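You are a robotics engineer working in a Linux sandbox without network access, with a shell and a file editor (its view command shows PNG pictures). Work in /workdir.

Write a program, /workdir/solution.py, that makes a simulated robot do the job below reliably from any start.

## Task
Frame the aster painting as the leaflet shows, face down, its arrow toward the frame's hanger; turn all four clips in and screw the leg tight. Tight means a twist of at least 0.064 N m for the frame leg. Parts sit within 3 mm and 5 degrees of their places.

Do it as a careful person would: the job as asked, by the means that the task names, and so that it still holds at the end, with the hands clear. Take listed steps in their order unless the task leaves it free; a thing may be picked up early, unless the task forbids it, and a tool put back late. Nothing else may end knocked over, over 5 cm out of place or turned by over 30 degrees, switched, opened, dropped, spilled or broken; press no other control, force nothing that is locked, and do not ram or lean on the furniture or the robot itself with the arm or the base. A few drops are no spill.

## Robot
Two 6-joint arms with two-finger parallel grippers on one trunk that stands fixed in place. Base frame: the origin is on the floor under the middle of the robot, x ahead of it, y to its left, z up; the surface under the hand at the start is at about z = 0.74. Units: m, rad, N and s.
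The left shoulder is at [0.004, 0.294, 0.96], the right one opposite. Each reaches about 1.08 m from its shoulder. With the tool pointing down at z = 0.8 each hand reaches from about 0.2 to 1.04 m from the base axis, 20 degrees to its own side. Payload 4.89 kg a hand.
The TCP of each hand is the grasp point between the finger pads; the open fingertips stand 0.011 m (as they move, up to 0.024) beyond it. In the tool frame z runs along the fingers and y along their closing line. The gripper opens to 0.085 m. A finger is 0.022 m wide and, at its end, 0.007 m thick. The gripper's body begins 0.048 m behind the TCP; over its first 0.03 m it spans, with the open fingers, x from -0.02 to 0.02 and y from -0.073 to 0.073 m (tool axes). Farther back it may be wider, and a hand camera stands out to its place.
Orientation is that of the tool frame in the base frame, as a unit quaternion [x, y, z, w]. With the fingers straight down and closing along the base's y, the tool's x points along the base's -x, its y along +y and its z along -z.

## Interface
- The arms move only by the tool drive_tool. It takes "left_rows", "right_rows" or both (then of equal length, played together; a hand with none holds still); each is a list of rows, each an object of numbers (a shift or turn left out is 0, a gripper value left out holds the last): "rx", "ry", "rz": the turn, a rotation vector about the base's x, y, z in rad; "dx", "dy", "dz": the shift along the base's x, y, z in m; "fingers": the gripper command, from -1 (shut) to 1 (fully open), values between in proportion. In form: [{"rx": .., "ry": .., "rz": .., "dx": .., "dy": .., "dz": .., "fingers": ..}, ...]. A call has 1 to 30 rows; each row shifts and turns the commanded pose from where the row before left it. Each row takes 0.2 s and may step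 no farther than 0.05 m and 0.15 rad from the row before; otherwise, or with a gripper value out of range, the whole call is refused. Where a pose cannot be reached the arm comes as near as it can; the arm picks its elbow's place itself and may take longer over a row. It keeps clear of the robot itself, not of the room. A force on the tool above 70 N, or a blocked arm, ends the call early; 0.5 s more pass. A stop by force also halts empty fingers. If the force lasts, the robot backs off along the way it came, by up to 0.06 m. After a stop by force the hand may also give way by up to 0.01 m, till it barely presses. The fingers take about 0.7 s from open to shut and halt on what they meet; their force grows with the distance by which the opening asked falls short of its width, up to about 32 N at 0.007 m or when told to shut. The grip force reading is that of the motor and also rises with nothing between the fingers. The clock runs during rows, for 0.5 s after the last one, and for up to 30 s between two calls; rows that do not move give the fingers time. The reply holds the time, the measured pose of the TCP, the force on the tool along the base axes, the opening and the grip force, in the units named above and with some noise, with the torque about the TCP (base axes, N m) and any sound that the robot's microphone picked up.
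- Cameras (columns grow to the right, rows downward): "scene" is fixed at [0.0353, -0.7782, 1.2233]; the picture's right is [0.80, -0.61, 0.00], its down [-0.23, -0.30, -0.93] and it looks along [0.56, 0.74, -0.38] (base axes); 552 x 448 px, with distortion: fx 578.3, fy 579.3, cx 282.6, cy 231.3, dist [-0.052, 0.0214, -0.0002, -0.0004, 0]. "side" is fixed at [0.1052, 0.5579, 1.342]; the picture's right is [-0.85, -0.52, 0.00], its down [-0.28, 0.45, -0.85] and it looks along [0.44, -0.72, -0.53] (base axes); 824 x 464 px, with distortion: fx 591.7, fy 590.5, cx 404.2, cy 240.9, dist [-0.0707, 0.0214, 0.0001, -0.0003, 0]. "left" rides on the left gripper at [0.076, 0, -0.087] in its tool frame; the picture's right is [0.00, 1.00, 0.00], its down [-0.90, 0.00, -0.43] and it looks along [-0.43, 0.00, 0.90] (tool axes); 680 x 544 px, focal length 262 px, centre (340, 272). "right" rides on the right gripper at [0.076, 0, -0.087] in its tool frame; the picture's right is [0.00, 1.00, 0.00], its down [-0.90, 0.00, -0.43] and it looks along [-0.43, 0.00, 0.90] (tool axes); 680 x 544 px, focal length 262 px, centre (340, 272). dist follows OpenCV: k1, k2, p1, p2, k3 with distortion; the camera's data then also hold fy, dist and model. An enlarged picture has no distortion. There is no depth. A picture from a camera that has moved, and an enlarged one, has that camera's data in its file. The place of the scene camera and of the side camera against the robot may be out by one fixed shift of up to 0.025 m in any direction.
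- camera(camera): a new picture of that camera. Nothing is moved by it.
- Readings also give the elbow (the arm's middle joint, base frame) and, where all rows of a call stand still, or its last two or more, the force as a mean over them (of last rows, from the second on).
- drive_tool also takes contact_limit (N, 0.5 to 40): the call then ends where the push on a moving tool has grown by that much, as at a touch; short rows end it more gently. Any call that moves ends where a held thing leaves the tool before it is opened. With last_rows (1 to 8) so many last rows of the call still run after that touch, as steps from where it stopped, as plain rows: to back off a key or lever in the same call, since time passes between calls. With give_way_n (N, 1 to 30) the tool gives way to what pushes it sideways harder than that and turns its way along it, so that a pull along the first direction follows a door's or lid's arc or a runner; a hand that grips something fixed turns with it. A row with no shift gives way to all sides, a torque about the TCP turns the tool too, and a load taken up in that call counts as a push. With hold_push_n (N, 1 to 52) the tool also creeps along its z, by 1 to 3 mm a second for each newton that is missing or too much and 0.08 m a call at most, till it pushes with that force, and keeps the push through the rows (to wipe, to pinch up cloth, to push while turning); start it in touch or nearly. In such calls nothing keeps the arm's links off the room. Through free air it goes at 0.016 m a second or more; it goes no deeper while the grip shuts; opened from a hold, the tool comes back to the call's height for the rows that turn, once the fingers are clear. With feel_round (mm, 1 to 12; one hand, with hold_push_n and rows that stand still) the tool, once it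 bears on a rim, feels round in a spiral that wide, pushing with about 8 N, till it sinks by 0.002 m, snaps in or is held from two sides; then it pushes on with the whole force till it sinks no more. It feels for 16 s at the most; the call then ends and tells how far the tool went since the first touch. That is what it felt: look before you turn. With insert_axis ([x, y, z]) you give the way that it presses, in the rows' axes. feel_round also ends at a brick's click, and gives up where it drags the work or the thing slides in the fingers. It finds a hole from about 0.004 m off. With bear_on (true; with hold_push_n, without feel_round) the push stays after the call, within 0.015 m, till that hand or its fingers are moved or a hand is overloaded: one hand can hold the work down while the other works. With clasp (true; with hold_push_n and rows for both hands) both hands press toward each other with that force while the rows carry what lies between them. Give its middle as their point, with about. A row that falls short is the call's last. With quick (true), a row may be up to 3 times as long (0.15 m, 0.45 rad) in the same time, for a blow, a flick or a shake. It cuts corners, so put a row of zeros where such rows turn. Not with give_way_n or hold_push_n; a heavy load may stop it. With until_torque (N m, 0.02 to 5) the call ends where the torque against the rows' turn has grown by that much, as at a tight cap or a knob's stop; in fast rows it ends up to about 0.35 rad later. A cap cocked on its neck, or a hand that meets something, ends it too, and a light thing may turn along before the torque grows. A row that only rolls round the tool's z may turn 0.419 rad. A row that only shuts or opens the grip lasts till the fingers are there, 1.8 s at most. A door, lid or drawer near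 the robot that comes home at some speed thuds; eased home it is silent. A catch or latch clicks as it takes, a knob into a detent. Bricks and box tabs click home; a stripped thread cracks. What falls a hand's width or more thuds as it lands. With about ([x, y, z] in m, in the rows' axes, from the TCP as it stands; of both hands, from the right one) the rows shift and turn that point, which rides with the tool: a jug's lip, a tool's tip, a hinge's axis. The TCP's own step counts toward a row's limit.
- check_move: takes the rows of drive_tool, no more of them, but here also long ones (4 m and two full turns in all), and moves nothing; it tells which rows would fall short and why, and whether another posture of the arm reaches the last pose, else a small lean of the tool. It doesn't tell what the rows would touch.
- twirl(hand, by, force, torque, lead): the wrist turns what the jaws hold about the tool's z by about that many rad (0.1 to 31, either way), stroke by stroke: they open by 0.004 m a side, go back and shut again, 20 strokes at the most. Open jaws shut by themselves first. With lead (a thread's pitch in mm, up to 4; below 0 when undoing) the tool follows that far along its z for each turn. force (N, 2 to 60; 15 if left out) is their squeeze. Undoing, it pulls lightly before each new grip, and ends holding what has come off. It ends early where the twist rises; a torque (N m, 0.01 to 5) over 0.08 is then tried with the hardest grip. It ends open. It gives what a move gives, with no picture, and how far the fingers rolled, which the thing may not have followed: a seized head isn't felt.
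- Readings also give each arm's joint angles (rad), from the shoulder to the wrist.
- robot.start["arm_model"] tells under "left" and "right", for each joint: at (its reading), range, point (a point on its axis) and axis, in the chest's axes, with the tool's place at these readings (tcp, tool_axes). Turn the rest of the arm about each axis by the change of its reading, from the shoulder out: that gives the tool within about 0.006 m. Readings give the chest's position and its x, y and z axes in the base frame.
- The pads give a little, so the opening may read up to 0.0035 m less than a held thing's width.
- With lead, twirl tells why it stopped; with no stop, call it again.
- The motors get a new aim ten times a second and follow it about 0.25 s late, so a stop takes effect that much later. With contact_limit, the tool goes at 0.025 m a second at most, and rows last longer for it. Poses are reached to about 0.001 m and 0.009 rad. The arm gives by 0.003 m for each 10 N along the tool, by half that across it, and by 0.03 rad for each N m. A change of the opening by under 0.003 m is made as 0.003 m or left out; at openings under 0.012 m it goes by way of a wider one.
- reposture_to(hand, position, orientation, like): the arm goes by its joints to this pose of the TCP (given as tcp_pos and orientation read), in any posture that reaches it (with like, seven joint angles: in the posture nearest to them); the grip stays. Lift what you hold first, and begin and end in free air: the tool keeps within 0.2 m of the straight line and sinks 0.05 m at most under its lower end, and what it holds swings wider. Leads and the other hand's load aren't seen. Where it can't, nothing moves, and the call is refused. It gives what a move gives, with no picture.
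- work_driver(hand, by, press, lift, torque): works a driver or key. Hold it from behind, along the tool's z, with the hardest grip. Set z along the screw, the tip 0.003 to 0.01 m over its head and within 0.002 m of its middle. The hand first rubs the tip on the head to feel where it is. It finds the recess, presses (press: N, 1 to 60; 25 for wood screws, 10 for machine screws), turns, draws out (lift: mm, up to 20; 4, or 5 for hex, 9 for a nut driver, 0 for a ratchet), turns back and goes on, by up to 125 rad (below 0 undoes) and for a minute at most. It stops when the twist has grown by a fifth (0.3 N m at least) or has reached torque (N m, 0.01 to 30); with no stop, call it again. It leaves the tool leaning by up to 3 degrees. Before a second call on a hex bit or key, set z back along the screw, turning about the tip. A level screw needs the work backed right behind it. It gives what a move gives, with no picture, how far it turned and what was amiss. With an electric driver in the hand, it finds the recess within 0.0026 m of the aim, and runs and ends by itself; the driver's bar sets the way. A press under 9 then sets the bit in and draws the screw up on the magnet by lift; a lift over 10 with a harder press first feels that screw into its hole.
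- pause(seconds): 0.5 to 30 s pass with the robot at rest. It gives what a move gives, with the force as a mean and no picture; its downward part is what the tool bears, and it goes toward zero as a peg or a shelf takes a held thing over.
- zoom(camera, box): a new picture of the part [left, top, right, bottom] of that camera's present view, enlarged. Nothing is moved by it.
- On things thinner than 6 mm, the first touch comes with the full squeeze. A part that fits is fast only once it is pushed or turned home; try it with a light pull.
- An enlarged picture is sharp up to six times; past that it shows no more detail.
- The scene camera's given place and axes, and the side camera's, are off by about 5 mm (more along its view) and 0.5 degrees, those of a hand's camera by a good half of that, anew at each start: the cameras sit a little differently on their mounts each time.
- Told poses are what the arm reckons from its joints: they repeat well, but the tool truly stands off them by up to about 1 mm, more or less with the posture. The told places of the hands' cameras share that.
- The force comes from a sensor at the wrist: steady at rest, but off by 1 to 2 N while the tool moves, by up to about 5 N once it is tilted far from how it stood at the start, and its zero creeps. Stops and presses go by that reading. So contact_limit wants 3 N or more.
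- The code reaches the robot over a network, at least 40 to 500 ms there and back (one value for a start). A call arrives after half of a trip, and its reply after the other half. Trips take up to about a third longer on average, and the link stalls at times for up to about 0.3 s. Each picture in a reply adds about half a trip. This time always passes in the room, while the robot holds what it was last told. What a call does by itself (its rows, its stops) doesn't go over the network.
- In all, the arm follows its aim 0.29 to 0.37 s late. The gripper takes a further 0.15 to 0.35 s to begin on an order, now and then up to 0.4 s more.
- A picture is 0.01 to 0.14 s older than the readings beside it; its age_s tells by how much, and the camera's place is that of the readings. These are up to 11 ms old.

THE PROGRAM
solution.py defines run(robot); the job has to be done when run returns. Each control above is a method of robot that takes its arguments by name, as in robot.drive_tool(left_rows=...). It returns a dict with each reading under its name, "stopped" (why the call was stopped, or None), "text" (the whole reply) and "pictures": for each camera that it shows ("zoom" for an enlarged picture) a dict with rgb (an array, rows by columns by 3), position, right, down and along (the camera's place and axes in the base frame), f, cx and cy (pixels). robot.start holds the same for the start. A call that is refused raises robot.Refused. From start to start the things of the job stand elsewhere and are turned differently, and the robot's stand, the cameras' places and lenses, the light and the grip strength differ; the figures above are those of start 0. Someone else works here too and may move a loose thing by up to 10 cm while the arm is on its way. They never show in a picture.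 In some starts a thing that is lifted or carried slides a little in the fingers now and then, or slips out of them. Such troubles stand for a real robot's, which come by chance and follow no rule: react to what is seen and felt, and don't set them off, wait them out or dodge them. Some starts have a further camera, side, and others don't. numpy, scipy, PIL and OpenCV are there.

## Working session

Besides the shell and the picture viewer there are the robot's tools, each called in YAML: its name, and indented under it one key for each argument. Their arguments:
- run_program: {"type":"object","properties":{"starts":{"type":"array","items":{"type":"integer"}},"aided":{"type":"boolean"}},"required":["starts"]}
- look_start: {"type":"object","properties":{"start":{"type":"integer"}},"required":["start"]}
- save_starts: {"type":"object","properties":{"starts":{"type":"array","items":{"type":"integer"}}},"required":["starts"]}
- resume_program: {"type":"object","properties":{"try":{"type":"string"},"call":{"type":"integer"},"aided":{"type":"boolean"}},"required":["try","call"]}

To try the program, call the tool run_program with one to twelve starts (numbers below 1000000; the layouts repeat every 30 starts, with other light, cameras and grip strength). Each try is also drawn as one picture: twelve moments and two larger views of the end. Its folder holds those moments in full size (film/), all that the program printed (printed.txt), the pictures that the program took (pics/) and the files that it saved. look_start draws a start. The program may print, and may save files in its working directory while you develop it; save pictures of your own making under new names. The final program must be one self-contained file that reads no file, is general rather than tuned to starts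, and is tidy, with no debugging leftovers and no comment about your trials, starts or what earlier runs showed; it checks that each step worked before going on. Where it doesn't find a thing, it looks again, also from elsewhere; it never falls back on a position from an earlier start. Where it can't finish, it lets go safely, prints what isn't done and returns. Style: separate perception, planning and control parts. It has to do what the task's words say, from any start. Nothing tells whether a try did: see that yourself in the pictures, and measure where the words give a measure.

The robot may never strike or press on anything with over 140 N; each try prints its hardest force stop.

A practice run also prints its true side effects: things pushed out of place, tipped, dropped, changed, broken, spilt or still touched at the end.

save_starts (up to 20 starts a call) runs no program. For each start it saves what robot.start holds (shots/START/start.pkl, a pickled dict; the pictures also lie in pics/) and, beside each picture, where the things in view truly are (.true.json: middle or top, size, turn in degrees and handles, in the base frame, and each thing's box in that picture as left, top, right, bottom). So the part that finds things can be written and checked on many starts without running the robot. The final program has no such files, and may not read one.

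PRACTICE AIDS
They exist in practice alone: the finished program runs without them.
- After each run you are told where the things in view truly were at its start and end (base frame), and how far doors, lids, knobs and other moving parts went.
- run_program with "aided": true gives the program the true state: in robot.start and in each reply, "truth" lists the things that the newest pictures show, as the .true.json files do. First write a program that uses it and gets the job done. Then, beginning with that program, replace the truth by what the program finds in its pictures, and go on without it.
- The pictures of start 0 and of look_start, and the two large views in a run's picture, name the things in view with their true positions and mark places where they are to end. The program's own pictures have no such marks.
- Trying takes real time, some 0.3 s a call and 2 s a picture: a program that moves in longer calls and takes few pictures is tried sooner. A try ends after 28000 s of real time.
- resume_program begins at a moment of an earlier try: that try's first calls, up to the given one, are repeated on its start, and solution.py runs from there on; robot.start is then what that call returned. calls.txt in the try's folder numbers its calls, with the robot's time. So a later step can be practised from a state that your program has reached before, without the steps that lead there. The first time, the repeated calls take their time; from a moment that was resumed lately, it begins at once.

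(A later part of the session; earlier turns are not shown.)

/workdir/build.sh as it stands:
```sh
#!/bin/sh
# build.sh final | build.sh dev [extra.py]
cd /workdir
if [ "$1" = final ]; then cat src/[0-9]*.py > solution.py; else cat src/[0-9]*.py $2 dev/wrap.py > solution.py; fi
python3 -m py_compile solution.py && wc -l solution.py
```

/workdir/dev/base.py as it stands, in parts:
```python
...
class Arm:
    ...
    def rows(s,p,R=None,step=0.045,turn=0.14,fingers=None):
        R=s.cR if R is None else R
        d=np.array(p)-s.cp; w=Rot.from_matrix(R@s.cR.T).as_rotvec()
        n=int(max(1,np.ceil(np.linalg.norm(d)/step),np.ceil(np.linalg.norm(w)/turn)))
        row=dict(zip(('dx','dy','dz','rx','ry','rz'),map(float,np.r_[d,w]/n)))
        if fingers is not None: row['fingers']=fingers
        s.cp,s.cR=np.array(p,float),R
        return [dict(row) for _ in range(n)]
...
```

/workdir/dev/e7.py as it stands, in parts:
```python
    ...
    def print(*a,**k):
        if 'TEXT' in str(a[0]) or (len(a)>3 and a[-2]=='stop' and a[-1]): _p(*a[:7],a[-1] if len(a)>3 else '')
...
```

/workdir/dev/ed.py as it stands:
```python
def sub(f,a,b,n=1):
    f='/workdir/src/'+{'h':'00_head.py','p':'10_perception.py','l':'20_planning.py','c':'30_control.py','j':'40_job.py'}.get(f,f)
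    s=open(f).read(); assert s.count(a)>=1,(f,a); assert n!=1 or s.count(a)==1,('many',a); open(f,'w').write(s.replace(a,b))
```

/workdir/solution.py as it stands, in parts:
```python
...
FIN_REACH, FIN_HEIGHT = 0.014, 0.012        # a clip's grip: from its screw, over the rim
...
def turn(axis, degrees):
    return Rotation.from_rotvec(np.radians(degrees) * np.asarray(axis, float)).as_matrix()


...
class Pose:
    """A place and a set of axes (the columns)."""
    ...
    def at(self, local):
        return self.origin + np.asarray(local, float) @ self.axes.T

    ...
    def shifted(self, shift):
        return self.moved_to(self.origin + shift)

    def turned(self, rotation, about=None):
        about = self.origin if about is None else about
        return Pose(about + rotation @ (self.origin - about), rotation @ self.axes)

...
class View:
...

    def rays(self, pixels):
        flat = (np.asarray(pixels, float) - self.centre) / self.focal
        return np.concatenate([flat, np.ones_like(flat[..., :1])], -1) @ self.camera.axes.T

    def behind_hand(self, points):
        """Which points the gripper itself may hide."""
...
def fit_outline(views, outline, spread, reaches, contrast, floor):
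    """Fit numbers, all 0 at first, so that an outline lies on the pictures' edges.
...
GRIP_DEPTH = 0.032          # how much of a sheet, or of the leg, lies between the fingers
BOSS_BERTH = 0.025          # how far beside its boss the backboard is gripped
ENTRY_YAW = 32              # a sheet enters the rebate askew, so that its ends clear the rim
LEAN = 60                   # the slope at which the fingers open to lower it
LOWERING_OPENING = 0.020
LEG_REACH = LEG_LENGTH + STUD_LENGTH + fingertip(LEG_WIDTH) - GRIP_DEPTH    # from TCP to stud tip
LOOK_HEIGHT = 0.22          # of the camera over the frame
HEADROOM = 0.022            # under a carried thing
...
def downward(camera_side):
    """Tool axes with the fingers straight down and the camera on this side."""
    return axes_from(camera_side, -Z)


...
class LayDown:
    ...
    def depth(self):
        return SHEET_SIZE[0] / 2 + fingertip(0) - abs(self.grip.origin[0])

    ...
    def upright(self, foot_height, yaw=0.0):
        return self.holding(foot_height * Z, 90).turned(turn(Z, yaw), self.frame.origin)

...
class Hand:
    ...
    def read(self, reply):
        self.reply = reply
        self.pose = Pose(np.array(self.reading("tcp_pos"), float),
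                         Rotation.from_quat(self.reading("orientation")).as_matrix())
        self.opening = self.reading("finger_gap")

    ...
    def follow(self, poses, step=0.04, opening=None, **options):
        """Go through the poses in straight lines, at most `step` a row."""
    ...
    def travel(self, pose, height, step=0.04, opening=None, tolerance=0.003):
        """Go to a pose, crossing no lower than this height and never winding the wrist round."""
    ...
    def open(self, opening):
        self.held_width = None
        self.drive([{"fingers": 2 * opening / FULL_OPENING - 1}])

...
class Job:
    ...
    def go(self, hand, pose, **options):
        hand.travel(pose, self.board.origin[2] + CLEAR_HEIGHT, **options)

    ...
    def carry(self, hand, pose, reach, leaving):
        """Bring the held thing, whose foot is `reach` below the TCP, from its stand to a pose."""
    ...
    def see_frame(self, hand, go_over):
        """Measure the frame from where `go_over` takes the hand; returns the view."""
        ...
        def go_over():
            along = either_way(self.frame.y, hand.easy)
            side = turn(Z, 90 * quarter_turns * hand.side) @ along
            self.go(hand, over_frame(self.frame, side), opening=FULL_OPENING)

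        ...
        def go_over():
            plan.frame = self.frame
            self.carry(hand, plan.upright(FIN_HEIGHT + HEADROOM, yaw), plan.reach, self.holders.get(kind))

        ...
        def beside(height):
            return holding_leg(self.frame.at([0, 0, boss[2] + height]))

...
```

```bash
cd /workdir && cat src/40_job.py
```

```text
# ---------------------------------------------------------------------------
# The job
# ---------------------------------------------------------------------------

class Job:
    def __init__(self, robot):
        self.robot = robot
        self.hands = [Hand(robot, "left"), Hand(robot, "right")]
        self.board = Pose.level([0.42, 0, BOARD_HEIGHT_GUESS])
        self.frame = None
        self.holders = {}       # the holder of each sheet that still stands
        self.block = None       # the leg's
        self.active = None

    # --- getting about

    def hand_for(self, point):
        """The hand on that side of the board, with the other one out of its way."""
        return self.take_turn(self.hands[0] if self.board.local(point)[1] > 0 else self.hands[1])

    def take_turn(self, hand):
        """Hand the work over; each arm reckons heights a little differently."""
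        if self.active not in (None, hand):
            self.park(self.active)
        self.active = hand
        lift = (hand.board_height - self.board.origin[2]) * Z
        self.board, self.frame = self.board.shifted(lift), self.frame.shifted(lift)
        return hand

    def go(self, hand, pose, **options):
        hand.travel(pose, self.board.origin[2] + CLEAR_HEIGHT, **options)

    def look_from(self, hand, pose):
        self.go(hand, pose, opening=FULL_OPENING, tolerance=0.02)
        return hand.look()

    def park(self, hand):
        aside = self.board.origin + [0, 0.35 * hand.side, 0.3]
        self.go(hand, Pose(aside, downward(-X)), tolerance=0.05)

    def carry(self, hand, pose, reach, leaving):
        """Bring the held thing, whose foot is `reach` below the TCP, from its stand to a pose."""
        standing = [(holder, (0.04, SHEET_SIZE[1] + 0.005), SHEET_SIZE[0])
                    for holder in self.holders.values() if holder is not leaving]
        if self.block not in (None, leaving):
            standing.append((self.block, (0.05, 0.1), STAND_HEIGHT + LEG_LENGTH))
        height = carrying_height(hand.pose.origin, pose.origin, standing, self.board)
        hand.travel(pose, height + reach, step=0.025, tolerance=0.001)

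    def pick(self, hand, pose, width):
        """Grip a standing thing from above and draw it off its stand; tells whether that worked."""
        self.go(hand, pose.shifted((GRIP_DEPTH + 0.008) * Z), opening=width + 0.022, tolerance=0.001)
        if not hand.feel(pose, step=0.005) and hand.grip(width):
            hand.rise(STAND_HEIGHT + 0.008, step=0.008)
            return True
        hand.open(width + 0.022)
        hand.rise(GRIP_DEPTH + 0.01)
        return False

    def put_back(self, hand):
        """Set down what the hand still holds where it was taken from."""
        if hand.held_width:
            hand.travel(hand.taken_at.shifted(0.04 * Z), self.board.origin[2] + 0.25, tolerance=0.001)
            hand.feel(hand.taken_at)
            hand.open(hand.held_width + 0.022)
            hand.rise(0.04)

    # --- finding things

    def find_frame(self):
        """Look over the table with both hands, from several places if need be."""
        views = []
        for ahead, aside in ((0.42, 0.25), (0.52, 0.2), (0.36, 0.4)):
            for hand in self.hands:
                hand.travel(Pose(np.array([ahead, aside * hand.side, 1.08]), downward(-X)), 1.08,
                            opening=FULL_OPENING, tolerance=0.05)
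                views.append(hand.look())
            self.frame = spot_frame(views, BOARD_HEIGHT_GUESS + FRAME_HEIGHT)
            board = spot_board(views, BOARD_HEIGHT_GUESS)
            if self.frame and board:
                self.board = board
                return
        raise Failed("the frame is not to be seen")

    def calibrate(self, hand):
        """Learn how the hand's camera sits, and the board's height, from the frame."""
        for _ in range(3):
            views = [self.look_from(hand, pose) for pose in calibration_tour(self.frame, hand.easy)]
            seen = calibrate(views, self.frame, height_known=False)
            if seen is None:
                self.search_frame(hand)
                continue
            guess = seen[1].origin[2] - FRAME_HEIGHT
            felt = hand.height_under(seen[1].origin, either_way(seen[1].y, hand.easy),
                                     guess - 0.008, guess + 0.008)
            if felt is None:
                continue
            seen = calibrate(views, seen[1].shifted((felt - guess) * Z), height_known=True)
            frame = seen and facing_from_hanger(views[-1].remounted(seen[0]), seen[1])
            if frame:
                hand.mount, hand.board_height, self.frame = seen[0], felt, frame
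                self.board = self.board.moved_to([*self.board.origin[:2], felt])
                return
        raise Failed(f"the {hand.name} camera can't make out the frame")

    def search_frame(self, hand):
        """Find the frame anew, as someone may have moved it."""
        for aside in (0.0, 0.1, -0.1):
            hand.travel(Pose(self.board.at([0, aside, 0.3]), downward(-X)), self.board.origin[2] + 0.3,
                        tolerance=0.02)
            found = spot_frame([hand.look()], self.frame.origin[2])
            if found:
                self.frame = found if found.x @ self.frame.x > 0 else found.turned(turn(Z, 180))
                return
        raise Failed("the frame is not to be seen any more")

    def see_frame(self, hand, go_over):
        """Measure the frame from where `go_over` takes the hand; returns the view."""
        for _ in range(4):
            go_over()
            view = hand.look()
            frame = fit_wooden_top(view, self.frame, FRAME_SIZE)
            if frame:
                self.frame = frame
                return view
            self.search_frame(hand)
        raise Failed("the frame can't be measured")

    def view_frame(self, hand, quarter_turns=0):
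        def go_over():
            along = either_way(self.frame.y, hand.easy)
            side = turn(Z, 90 * quarter_turns * hand.side) @ along
            self.go(hand, over_frame(self.frame, side), opening=FULL_OPENING)

        return self.see_frame(hand, go_over)

    def see_clips(self, hand):
        """The frame's clips; those that don't show from one side are looked for from others."""
        clips = {}
        for quarter_turns in range(3):
            for clip in find_clips(self.view_frame(hand, quarter_turns), self.frame):
                clips.setdefault(round(clip.inward), clip)
            if len(clips) == 4:
                break
        return list(clips.values())

    def see_boss(self, hand):
        """The middle of the boss's top, in the frame's axes."""
        for quarter_turns in range(3):
            boss = find_boss(self.view_frame(hand, quarter_turns), self.frame)
            if boss is not None:
                return self.frame.local(boss)
        raise Failed("the boss is not to be seen")

    def inspect(self, hand, holder):
        """What stands in a holder, and its own pose there; (None, None) if nothing does."""
        for from_behind in (False, True):
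            view = self.look_from(hand, facing_holder(holder, hand.easy, from_behind))
            face = fit_standing(view, holder)
            kind, sheet = read_face(view, face) if face else (None, None)
            if sheet:
                return kind, sheet
        return None, None

    def survey(self):
        """Find the sheets in their holders and the leg's block."""
        for stagger in (0.0, 0.05, -0.03):
            views = []
            for hand in self.hands[::-1]:
                self.take_turn(hand)
                views += [self.look_from(hand, pose)
                          for pose in survey_tour(self.board, hand.easy, stagger)]
            holders, blocks = find_stands(views, self.board, self.frame)
            if len(holders) >= len(STACK) and blocks:
                break
        self.block = blocks[0] if blocks else None
        self.holders = {}
        for holder in sorted(holders, key=lambda holder: -holder.origin[1]):
            kind, _ = self.inspect(self.hand_for(holder.origin), holder)
            if kind:
                self.holders[kind] = holder

    def measure_stand(self, hand, stand, size, camera_side):
        view = self.look_from(hand, over_stand(stand, camera_side))
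        return fit_wooden_top(view, stand, size, (0.005, 0.002, 0.001), least=0.3) or stand

    # --- the sheets

    def lay_in(self, kind):
        for _ in range(5):
            try:
                taken = self.take_standing(kind)
                if taken is None:
                    self.survey()
                    continue
                hand, grip = taken
                self.lay_down(hand, kind, grip)
                self.settle(hand, kind)
                self.check_face(hand, kind)
                return
            except Slipped:
                print(f"The {kind} has slipped.")
        raise Failed(f"the {kind} can't be brought into the frame")

    def take_standing(self, kind):
        """Draw a sheet out of its holder; returns the hand and its pose in the sheet's axes."""
        if kind not in self.holders:
            return None
        hand = self.hand_for(self.holders[kind].origin)
        clips = self.see_clips(hand) if kind == "backboard" else []
        camera_side = either_way(self.holders[kind].y, hand.easy)
        holder = self.measure_stand(hand, self.holders[kind], HOLDER_SIZE, camera_side)
        found, sheet = self.inspect(hand, holder)
        if found != kind:
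            return None
        sheet = upright_in(holder, sheet, symmetric=kind in SYMMETRIC, frame=self.frame)
        grip = sheet_grip(kind, sheet, camera_side, clips)
        return (hand, grip) if self.pick(hand, sheet.carrying(grip), THICKNESS[kind]) else None

    def lay_down(self, hand, kind, grip):
        plan = LayDown(kind, grip, self.frame)
        if not any(self.stand_in_frame(hand, kind, plan) for _ in range(3)):
            raise Failed(f"the {kind} doesn't go into the frame")
        hand.follow([plan.upright(plan.afloat), *plan.leaning_over()])
        hand.open(LOWERING_OPENING)
        way = plan.lowering()
        if hand.follow(way):
            hand.follow(way[-1:], step=0.003)
        self.holders.pop(kind, None)
        hand.rise(0.04)

    def stand_in_frame(self, hand, kind, plan):
        """Stand the held sheet in the rebate, and learn by that just how it lies in the fingers."""
        def go_over():
            plan.frame = self.frame
            self.carry(hand, plan.upright(FIN_HEIGHT + HEADROOM, yaw), plan.reach, self.holders.get(kind))

        yaw = ENTRY_YAW * sign(np.cross(plan.upright(0).x, hand.easy)[2])
        self.see_frame(hand, go_over)
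        go_over()

        # Pressed on its foot, a sheet that has turned in the fingers comes square again.
        if not hand.feel(plan.upright(plan.ground - 0.006, yaw), force=7):
            return False
        slide = hand.pose.origin[2] - plan.upright(plan.ground).origin[2]
        hand.follow([hand.pose.shifted((plan.afloat - plan.ground) * Z)], step=0.004)
        if not self.frame_is_there(hand):
            return False
        plan.frame, plan.grip = self.frame, plan.grip.shifted(plan.top * slide * X)
        hand.follow([plan.upright(plan.afloat, part * yaw) for part in np.linspace(1, 0, 12)])

        # The frame gives way when pushed: afterwards the sheet's end lies against its wall.
        push = -sign(self.board.local(self.frame.origin)[1])
        hand.follow([plan.upright(plan.afloat).shifted(0.003 * push * self.frame.y)], step=0.001)
        if not self.frame_is_there(hand):
            return False
        beside = self.frame.local(hand.pose.origin)[1] - push * (REBATE_SIZE - SHEET_SIZE)[1] / 2
        plan.frame, plan.grip = self.frame, plan.grip.moved_to([plan.grip.origin[0], beside, 0])
        return True

    def frame_is_there(self, hand):
        frame = fit_wooden_top(hand.look(), self.frame, FRAME_SIZE)
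        self.frame = frame or self.frame
        return frame is not None

    def settle(self, hand, kind):
        """Feel whether a sheet lies flat in the rebate, and slide it off the rim if it doesn't."""
        level = self.frame.origin[2] + top_of(kind)

        def excess(probe):
            height = hand.height_under(self.frame.at(probe), either_way(self.frame.y, hand.easy),
                                       level - 0.006, level + 0.025)
            return -0.006 if height is None else height - level

        for _ in range(5):
            self.view_frame(hand)
            heights = [excess(probe) for probe in SEAT_PROBES[:2]]
            if np.abs(heights).max() < 0.0013:
                return
            heights += [excess(probe) for probe in SEAT_PROBES[2:]]
            if max(heights) < -0.0013:
                raise Slipped()
            spot, shift = slide_off_rim(heights)
            if shift.any():
                excess(spot)
                hand.drag([hand.pose.shifted(self.frame.axes @ shift)], step=0.001)
                hand.rise(0.02)
        raise Failed(f"the {kind} doesn't lie flat in the frame")

    def check_face(self, hand, kind):
        """See that a sheet which has a right way round lies so."""
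        if kind in SYMMETRIC:
            return
        for quarter_turns in range(3):
            view = self.view_frame(hand, quarter_turns)
            found, sheet = read_face(view, self.frame.shifted(top_of(kind) * Z))
            if found == kind and sheet and np.allclose(sheet.axes, self.frame.axes, atol=0.1):
                return
        raise Failed(f"the {kind} doesn't lie the right way round")

    # --- the clips

    def turn_clips(self):
        hand = self.active
        for _ in range(10):
            clips = self.see_clips(hand)
            out = [clip for clip in clips if abs(clip.to_go) > 3.5]
            if not out and len(clips) == 4:
                return
            if out:
                self.turn_clip(hand, max(out, key=lambda clip: abs(clip.to_go)))
        raise Failed("not all four clips are turned in")

    def turn_clip(self, hand, clip):
        swing = clip_swing(self.frame, clip, hand.easy)
        hand.travel(swing[0].shifted(0.015 * Z), swing[0].origin[2] + 0.04, opening=0.016, tolerance=0.001)
        if not hand.feel(swing[0], step=0.004):
            hand.open(0.0)
            hand.follow(swing[1:])
            hand.open(0.016)
        hand.rise(0.03)

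    # --- the leg

    def fit_leg(self):
        for _ in range(5):
            if self.block is None:
                self.survey()
                continue
            hand = self.hand_for(self.block.origin)
            boss = self.see_boss(hand)
            try:
                if not self.take_leg(hand):
                    self.block = None
                    continue
                if not any(self.enter_stud(hand, boss) for _ in range(3)):
                    raise Failed("the leg's stud doesn't find the boss's hole")
            except Slipped:
                print("The leg has slipped.")
                continue
            return self.tighten(hand, self.frame.at(boss)[2])
        raise Failed("the leg can't be brought to the frame")

    def take_leg(self, hand):
        block = self.measure_stand(hand, self.block, BLOCK_SIZE, -X)
        return self.pick(hand, holding_leg(block.origin - STUD_LENGTH * Z), LEG_WIDTH)

    def enter_stud(self, hand, boss):
        """Set the stud into the boss's hole; a touch on the backboard tells how deep it has gone."""
        def beside(height):
            return holding_leg(self.frame.at([0, 0, boss[2] + height]))

        def sunk():
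            return 0.0013 < on_boss.origin[2] - hand.pose.origin[2] < 0.004

        self.see_frame(hand, lambda: self.carry(hand, beside(HEADROOM + 0.01), LEG_REACH, self.block))
        if not hand.feel(beside(-BOSS_HEIGHT - 0.006), step=0.002):
            return False
        on_boss = hand.pose.moved_to([*self.frame.at(boss)[:2], hand.pose.origin[2] + BOSS_HEIGHT])
        hand.travel(on_boss.shifted(0.003 * Z), on_boss.origin[2] + 0.004, step=0.01, tolerance=0.0007)
        if hand.feel(on_boss.shifted(-0.005 * Z), step=0.001) and not sunk():
            hand.drive([{}] * 5, hold_push_n=6, feel_round=3)
        return sunk()

    def tighten(self, hand, boss_height):
        """Screw the leg in till it takes the twist, and feel whether it has come down on the boss."""
        for _ in range(3):
            grip = hand.pose
            tight = hand.screw_in(LEG_TWIST, LEG_PITCH)
            hand.turn_on(14)
            grip = grip.moved_to(hand.pose.origin)
            hand.open(LEG_WIDTH + 0.022)
            hand.rise(GRIP_DEPTH + 0.01)
            home = boss_height + LEG_LENGTH
            top = hand.height_under(grip.origin, -X, home - 0.003, home + 0.008)
            hand.rise(0.01)
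            if top is None:
                break
            if tight and top < home + 0.0012:
                print(f"The leg has taken a twist of {LEG_TWIST} N m.")
                return
            hand.open(LEG_WIDTH + 0.022)
            hand.feel(grip, step=0.004)
        raise Failed("the leg doesn't get tight")

    # --- all of it

    def prepare(self):
        self.find_frame()
        for hand in self.hands:
            self.park(hand)
        for hand in self.hands:
            self.calibrate(self.take_turn(hand))
        self.survey()

    def withdraw(self):
        for hand in self.hands:
            for move in (self.put_back, self.park):
                try:
                    move(hand)
                except (Failed, Slipped, self.robot.Refused) as trouble:
                    print(f"The {hand.name} hand can't withdraw: {trouble}.")

    def work(self):
        steps = [("finding the parts", self.prepare)]
        steps += [(f"laying in the {kind}", partial(self.lay_in, kind)) for kind in STACK]
        steps += [("turning the clips in", self.turn_clips), ("screwing the leg on", self.fit_leg)]
        for number, (_, step) in enumerate(steps):
            try:
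                step()
            except (Failed, Slipped, self.robot.Refused) as trouble:
                print(f"Stopped: {trouble}. Not done: {', '.join(name for name, _ in steps[number:])}.")
                break
        else:
            print("The painting is framed, the clips are turned in and the leg is tight.")
        self.withdraw()


def run(robot):
    Job(robot).work()
```

```bash
cd /workdir && for f in src/*.py; do echo "== $f"; head -c 60 $f | cat -A | head -2; tail -c 40 $f | cat -A | tail -4; done; ./build.sh final; awk 'length>102{print FILENAME": "FNR": "length}' src/*.py; python3 - <<'E'
import ast,re,collections
src=open('/workdir/solution.py').read()
t=ast.parse(src)
names=collections.Counter()
for n in ast.walk(t):
    if isinstance(n,ast.Name) and isinstance(n.ctx,ast.Load): names[n.id]+=1
    if isinstance(n,ast.Attribute) and isinstance(n.ctx,ast.Load): names[n.attr]+=1
for n in ast.walk(t):
    if isinstance(n,(ast.FunctionDef,ast.ClassDef)) and names[n.name]==0: print('unused def',n.name)
    if isinstance(n,ast.Name) and isinstance(n.ctx,ast.Store) and names[n.id]==0 and n.id!='_': print('unused var',n.id,n.lineno)
    if isinstance(n,ast.Attribute) and isinstance(n.ctx,ast.Store) and names[n.attr]==0: print('unused attr',n.attr,n.lineno)
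    if isinstance(n,ast.FunctionDef):
        used={m.id for m in ast.walk(n) if isinstance(m,ast.Name) and isinstance(m.ctx,ast.Load)}
        for a in n.args.args:
            if a.arg not in used and a.arg!='self': print('unused arg',n.name,a.arg)
        for m in ast.walk(n):
            if isinstance(m,ast.Name) and isinstance(m.ctx,ast.Store) and m.id not in used and m.id!='_': print('unused local',n.name,m.id)
E
cat dev/ed.py
```

```text
== src/00_head.py
"""Frame the aster painting: lay in the four sheets, turn thother.axes @ self.axes.T).as_rotvec()$
$
$
== src/10_perception.py
# ----------------------------------------------------------et].mean(), -1)$
    return None, None$
$
$
== src/20_planning.py
# ----------------------------------------------------------FRAME_HEIGHT + FIN_HEIGHT) + HEADROOM$
$
$
== src/30_control.py
# ---------------------------------------------------------- angle in np.linspace(0, degrees, 8)])$
$
== src/40_job.py
# ----------------------------------------------------------$
$
def run(robot):$
    Job(robot).work()$
1360 solution.py
src/10_perception.py: 6: 107
src/10_perception.py: 231: 105
src/10_perception.py: 267: 104
src/20_planning.py: 175: 103
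src/30_control.py: 37: 104
src/30_control.py: 39: 107
src/30_control.py: 52: 109
src/30_control.py: 136: 105
src/30_control.py: 144: 105
src/40_job.py: 109: 103
src/40_job.py: 236: 106
src/40_job.py: 316: 107
src/40_job.py: 360: 103
src/40_job.py: 412: 104
unused def __init__
unused def rays
unused def __init__
unused def __init__
unused def __init__
def sub(f,a,b,n=1):
    f='/workdir/src/'+{'h':'00_head.py','p':'10_perception.py','l':'20_planning.py','c':'30_control.py','j':'40_job.py'}.get(f,f)
    s=open(f).read(); assert s.count(a)>=1,(f,a); assert n!=1 or s.count(a)==1,('many',a); open(f,'w').write(s.replace(a,b))
```

```bash
cd /workdir && cp -r src tmp/src_025 && awk 'length>100{print FILENAME": "FNR": "$0}' src/*.py; grep -n "rays" dev/*.py | head
```

```text
src/00_head.py: 135:         return other.origin - self.origin, Rotation.from_matrix(other.axes @ self.axes.T).as_rotvec()
src/10_perception.py: 6:     """A picture times its gains. Where it is overexposed, wood gets back its red and white stays white."""
src/10_perception.py: 49:             finger = (back > 0) & (side > -0.005) & (side < 0.014 + np.maximum(back - 0.02, 0) * 1.5)
src/10_perception.py: 231:     return numbers, np.bincount(hits, minlength=len(in_sight)) / np.where(in_sight > 4, in_sight, np.nan)
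src/10_perception.py: 267:     numbers, support = fit_outline([view], outline, (0.01, 0.01, 0.1, 0.0006), reaches, wood_ends, 0.02)
src/10_perception.py: 410:     covered = ndimage.binary_closing(ndimage.binary_fill_holes(bare) & ~bare & wood, np.ones((5, 5)))
src/20_planning.py: 175:     """How high a held thing's foot must pass between two places: over all that stands near the way."""
src/30_control.py: 37:             self.read(self.robot.drive_tool(**{f"{self.name}_rows": rows[first:first + 30]}, **options))
src/30_control.py: 39:             if self.held_width and (self.opening < self.held_width / 2 or "held thing" in (stopped or "")):
src/30_control.py: 52:             row = dict(zip(("dx", "dy", "dz", "rx", "ry", "rz"), (np.append(shift, twist) / count).tolist()))
src/30_control.py: 136:             self.read(self.robot.twirl(hand=self.name, by=4 * np.pi, force=15, lead=lead, torque=torque))
src/30_control.py: 144:         self.follow([self.pose.turned(turn(self.pose.z, angle)) for angle in np.linspace(0, degrees, 8)])
src/40_job.py: 52:         self.go(hand, pose.shifted((GRIP_DEPTH + 0.008) * Z), opening=width + 0.022, tolerance=0.001)
src/40_job.py: 63:             hand.travel(hand.taken_at.shifted(0.04 * Z), self.board.origin[2] + 0.25, tolerance=0.001)
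src/40_job.py: 109:             hand.travel(Pose(self.board.at([0, aside, 0.3]), downward(-X)), self.board.origin[2] + 0.3,
src/40_job.py: 236:             self.carry(hand, plan.upright(FIN_HEIGHT + HEADROOM, yaw), plan.reach, self.holders.get(kind))
src/40_job.py: 316:         hand.travel(swing[0].shifted(0.015 * Z), swing[0].origin[2] + 0.04, opening=0.016, tolerance=0.001)
src/40_job.py: 349:         """Set the stud into the boss's hole; a touch on the backboard tells how deep it has gone."""
src/40_job.py: 356:         self.see_frame(hand, lambda: self.carry(hand, beside(HEADROOM + 0.01), LEG_REACH, self.block))
src/40_job.py: 360:         hand.travel(on_boss.shifted(0.003 * Z), on_boss.origin[2] + 0.004, step=0.01, tolerance=0.0007)
src/40_job.py: 366:         """Screw the leg in till it takes the twist, and feel whether it has come down on the boss."""
src/40_job.py: 412:                 print(f"Stopped: {trouble}. Not done: {', '.join(name for name, _ in steps[number:])}.")
dev/t2.py:16:            ray=v.rays(m[w==k]); 
```

```bash
cd /workdir && cat > tmp/tidy1.py <<'E'
import sys; sys.path.insert(0,'/workdir/dev')
from ed import sub
sub('h','''        return other.origin - self.origin, Rotation.from_matrix(other.axes @ self.axes.T).as_rotvec()''',
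'''        twist = Rotation.from_matrix(other.axes @ self.axes.T).as_rotvec()
        return other.origin - self.origin, twist''')
sub('p','''    """A picture times its gains. Where it is overexposed, wood gets back its red and white stays white."""''',
'''    """A picture times its gains; overexposed wood gets back its red, and white stays white."""''')
sub('p','''    def rays(self, pixels):
        flat = (np.asarray(pixels, float) - self.centre) / self.focal
        return np.concatenate([flat, np.ones_like(flat[..., :1])], -1) @ self.camera.axes.T

''','')
sub('p','''            finger = (back > 0) & (side > -0.005) & (side < 0.014 + np.maximum(back - 0.02, 0) * 1.5)
''','''            thickness = 0.014 + np.maximum(back - 0.02, 0) * 1.5
            finger = (back > 0) & (side > -0.005) & (side < thickness)
''')
sub('p','''    return numbers, np.bincount(hits, minlength=len(in_sight)) / np.where(in_sight > 4, in_sight, np.nan)''',
'''    on_edge = np.bincount(hits, minlength=len(in_sight))
    return numbers, on_edge / np.where(in_sight > 4, in_sight, np.nan)''')
sub('p','''    numbers, support = fit_outline([view], outline, (0.01, 0.01, 0.1, 0.0006), reaches, wood_ends, 0.02)
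''','''    spread = (0.01, 0.01, 0.1, 0.0006)
    numbers, support = fit_outline([view], outline, spread, reaches, wood_ends, 0.02)
''')
sub('p','''    covered = ndimage.binary_closing(ndimage.binary_fill_holes(bare) & ~bare & wood, np.ones((5, 5)))
''','''    islands = ndimage.binary_fill_holes(bare) & ~bare
    covered = ndimage.binary_closing(islands & wood, np.ones((5, 5)))
''')
sub('l','''    """How high a held thing's foot must pass between two places: over all that stands near the way."""''',
'''    """How high a held thing's foot must pass between two places, over all that stands near by."""''')
sub('c','''            self.read(self.robot.drive_tool(**{f"{self.name}_rows": rows[first:first + 30]}, **options))
            stopped = self.reply["stopped"]
            if self.held_width and (self.opening < self.held_width / 2 or "held thing" in (stopped or "")):
''','''            batch = {f"{self.name}_rows": rows[first:first + 30]}
            self.read(self.robot.drive_tool(**batch, **options))
            stopped = self.reply["stopped"]
            gone = "held thing" in (stopped or "")
            if self.held_width and (gone or self.opening < self.held_width / 2):
''')
sub('c','''            row = dict(zip(("dx", "dy", "dz", "rx", "ry", "rz"), (np.append(shift, twist) / count).tolist()))
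            rows += [dict(row) for _ in range(count)]
''','''            row = (np.append(shift, twist) / count).tolist()
            rows += [dict(zip(("dx", "dy", "dz", "rx", "ry", "rz"), row)) for _ in range(count)]
''')
sub('c','''            self.read(self.robot.twirl(hand=self.name, by=4 * np.pi, force=15, lead=lead, torque=torque))
''','''            self.read(self.robot.twirl(hand=self.name, by=4 * np.pi, force=15, lead=lead,
                                       torque=torque))
''')
sub('c','''        self.follow([self.pose.turned(turn(self.pose.z, angle)) for angle in np.linspace(0, degrees, 8)])
''','''        angles = np.linspace(0, degrees, 8)
        self.follow([self.pose.turned(turn(self.pose.z, angle)) for angle in angles])

''')
sub('j','''        self.go(hand, pose.shifted((GRIP_DEPTH + 0.008) * Z), opening=width + 0.022, tolerance=0.001)
''','''        above = pose.shifted((GRIP_DEPTH + 0.008) * Z)
        self.go(hand, above, opening=width + GRIP_PLAY, tolerance=0.001)
''')
sub('j','''        hand.open(width + 0.022)''','''        hand.open(width + GRIP_PLAY)''')
sub('j','''            hand.travel(hand.taken_at.shifted(0.04 * Z), self.board.origin[2] + 0.25, tolerance=0.001)
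''','''            above = hand.taken_at.shifted(0.04 * Z)
            hand.travel(above, self.board.origin[2] + 0.25, tolerance=0.001)
''')
sub('j','hand.held_width + 0.022','hand.held_width + GRIP_PLAY')
sub('j','LEG_WIDTH + 0.022','LEG_WIDTH + GRIP_PLAY',2)
sub('l','''BOSS_BERTH = 0.025 ''','''GRIP_PLAY = 0.022           # how much wider than a thing the fingers open round it
BOSS_BERTH = 0.025 ''')
sub('j','''            hand.travel(Pose(self.board.at([0, aside, 0.3]), downward(-X)), self.board.origin[2] + 0.3,
                        tolerance=0.02)
''','''            lookout = Pose(self.board.at([0, aside, 0.3]), downward(-X))
            hand.travel(lookout, lookout.origin[2], tolerance=0.02)
''')
sub('j','''            self.carry(hand, plan.upright(FIN_HEIGHT + HEADROOM, yaw), plan.reach, self.holders.get(kind))
''','''            above = plan.upright(FIN_HEIGHT + HEADROOM, yaw)
            self.carry(hand, above, plan.reach, self.holders.get(kind))
''')
sub('j','''        hand.travel(swing[0].shifted(0.015 * Z), swing[0].origin[2] + 0.04, opening=0.016, tolerance=0.001)
''','''        above = swing[0].shifted(0.015 * Z)
        hand.travel(above, above.origin[2] + 0.025, opening=FIN_OPENING, tolerance=0.001)
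''')
sub('j','''            hand.open(0.016)''','''            hand.open(FIN_OPENING)''')
sub('l','''LOWERING_OPENING = 0.020
''','''LOWERING_OPENING = 0.020
FIN_OPENING = 0.016         # of the fingers round a clip's fin
''')
sub('j','''        """Set the stud into the boss's hole; a touch on the backboard tells how deep it has gone."""''',
'''        """Set the stud into the boss's hole; a touch on the backboard is the gauge of its depth."""''')
sub('j','''        self.see_frame(hand, lambda: self.carry(hand, beside(HEADROOM + 0.01), LEG_REACH, self.block))
''','''        def go_over():
            self.carry(hand, beside(HEADROOM + 0.01), LEG_REACH, self.block)

        self.see_frame(hand, go_over)
''')
sub('j','''        hand.travel(on_boss.shifted(0.003 * Z), on_boss.origin[2] + 0.004, step=0.01, tolerance=0.0007)
''','''        above = on_boss.shifted(0.003 * Z)
        hand.travel(above, above.origin[2] + 0.001, step=0.01, tolerance=0.0007)
''')
sub('j','''        """Screw the leg in till it takes the twist, and feel whether it has come down on the boss."""''',
'''        """Screw the leg in till it takes the twist, and feel whether it is down on the boss."""''')
sub('j','''                print(f"Stopped: {trouble}. Not done: {', '.join(name for name, _ in steps[number:])}.")
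''','''                left = ", ".join(name for name, _ in steps[number:])
                print(f"Stopped: {trouble}. Not done: {left}.")
''')
E
python3 tmp/tidy1.py && ./build.sh final && awk 'length>100{print FILENAME": "FNR": "$0}' src/*.py; grep -n -B4 -A2 "^# The job" solution.py; python3 -c "import solution; print('ok')"
```

```text
1377 solution.py
946-        self.follow([self.pose.turned(turn(self.pose.z, angle)) for angle in angles])
947-
948-
949-# ---------------------------------------------------------------------------
950:# The job
951-# ---------------------------------------------------------------------------
952-
ok
```

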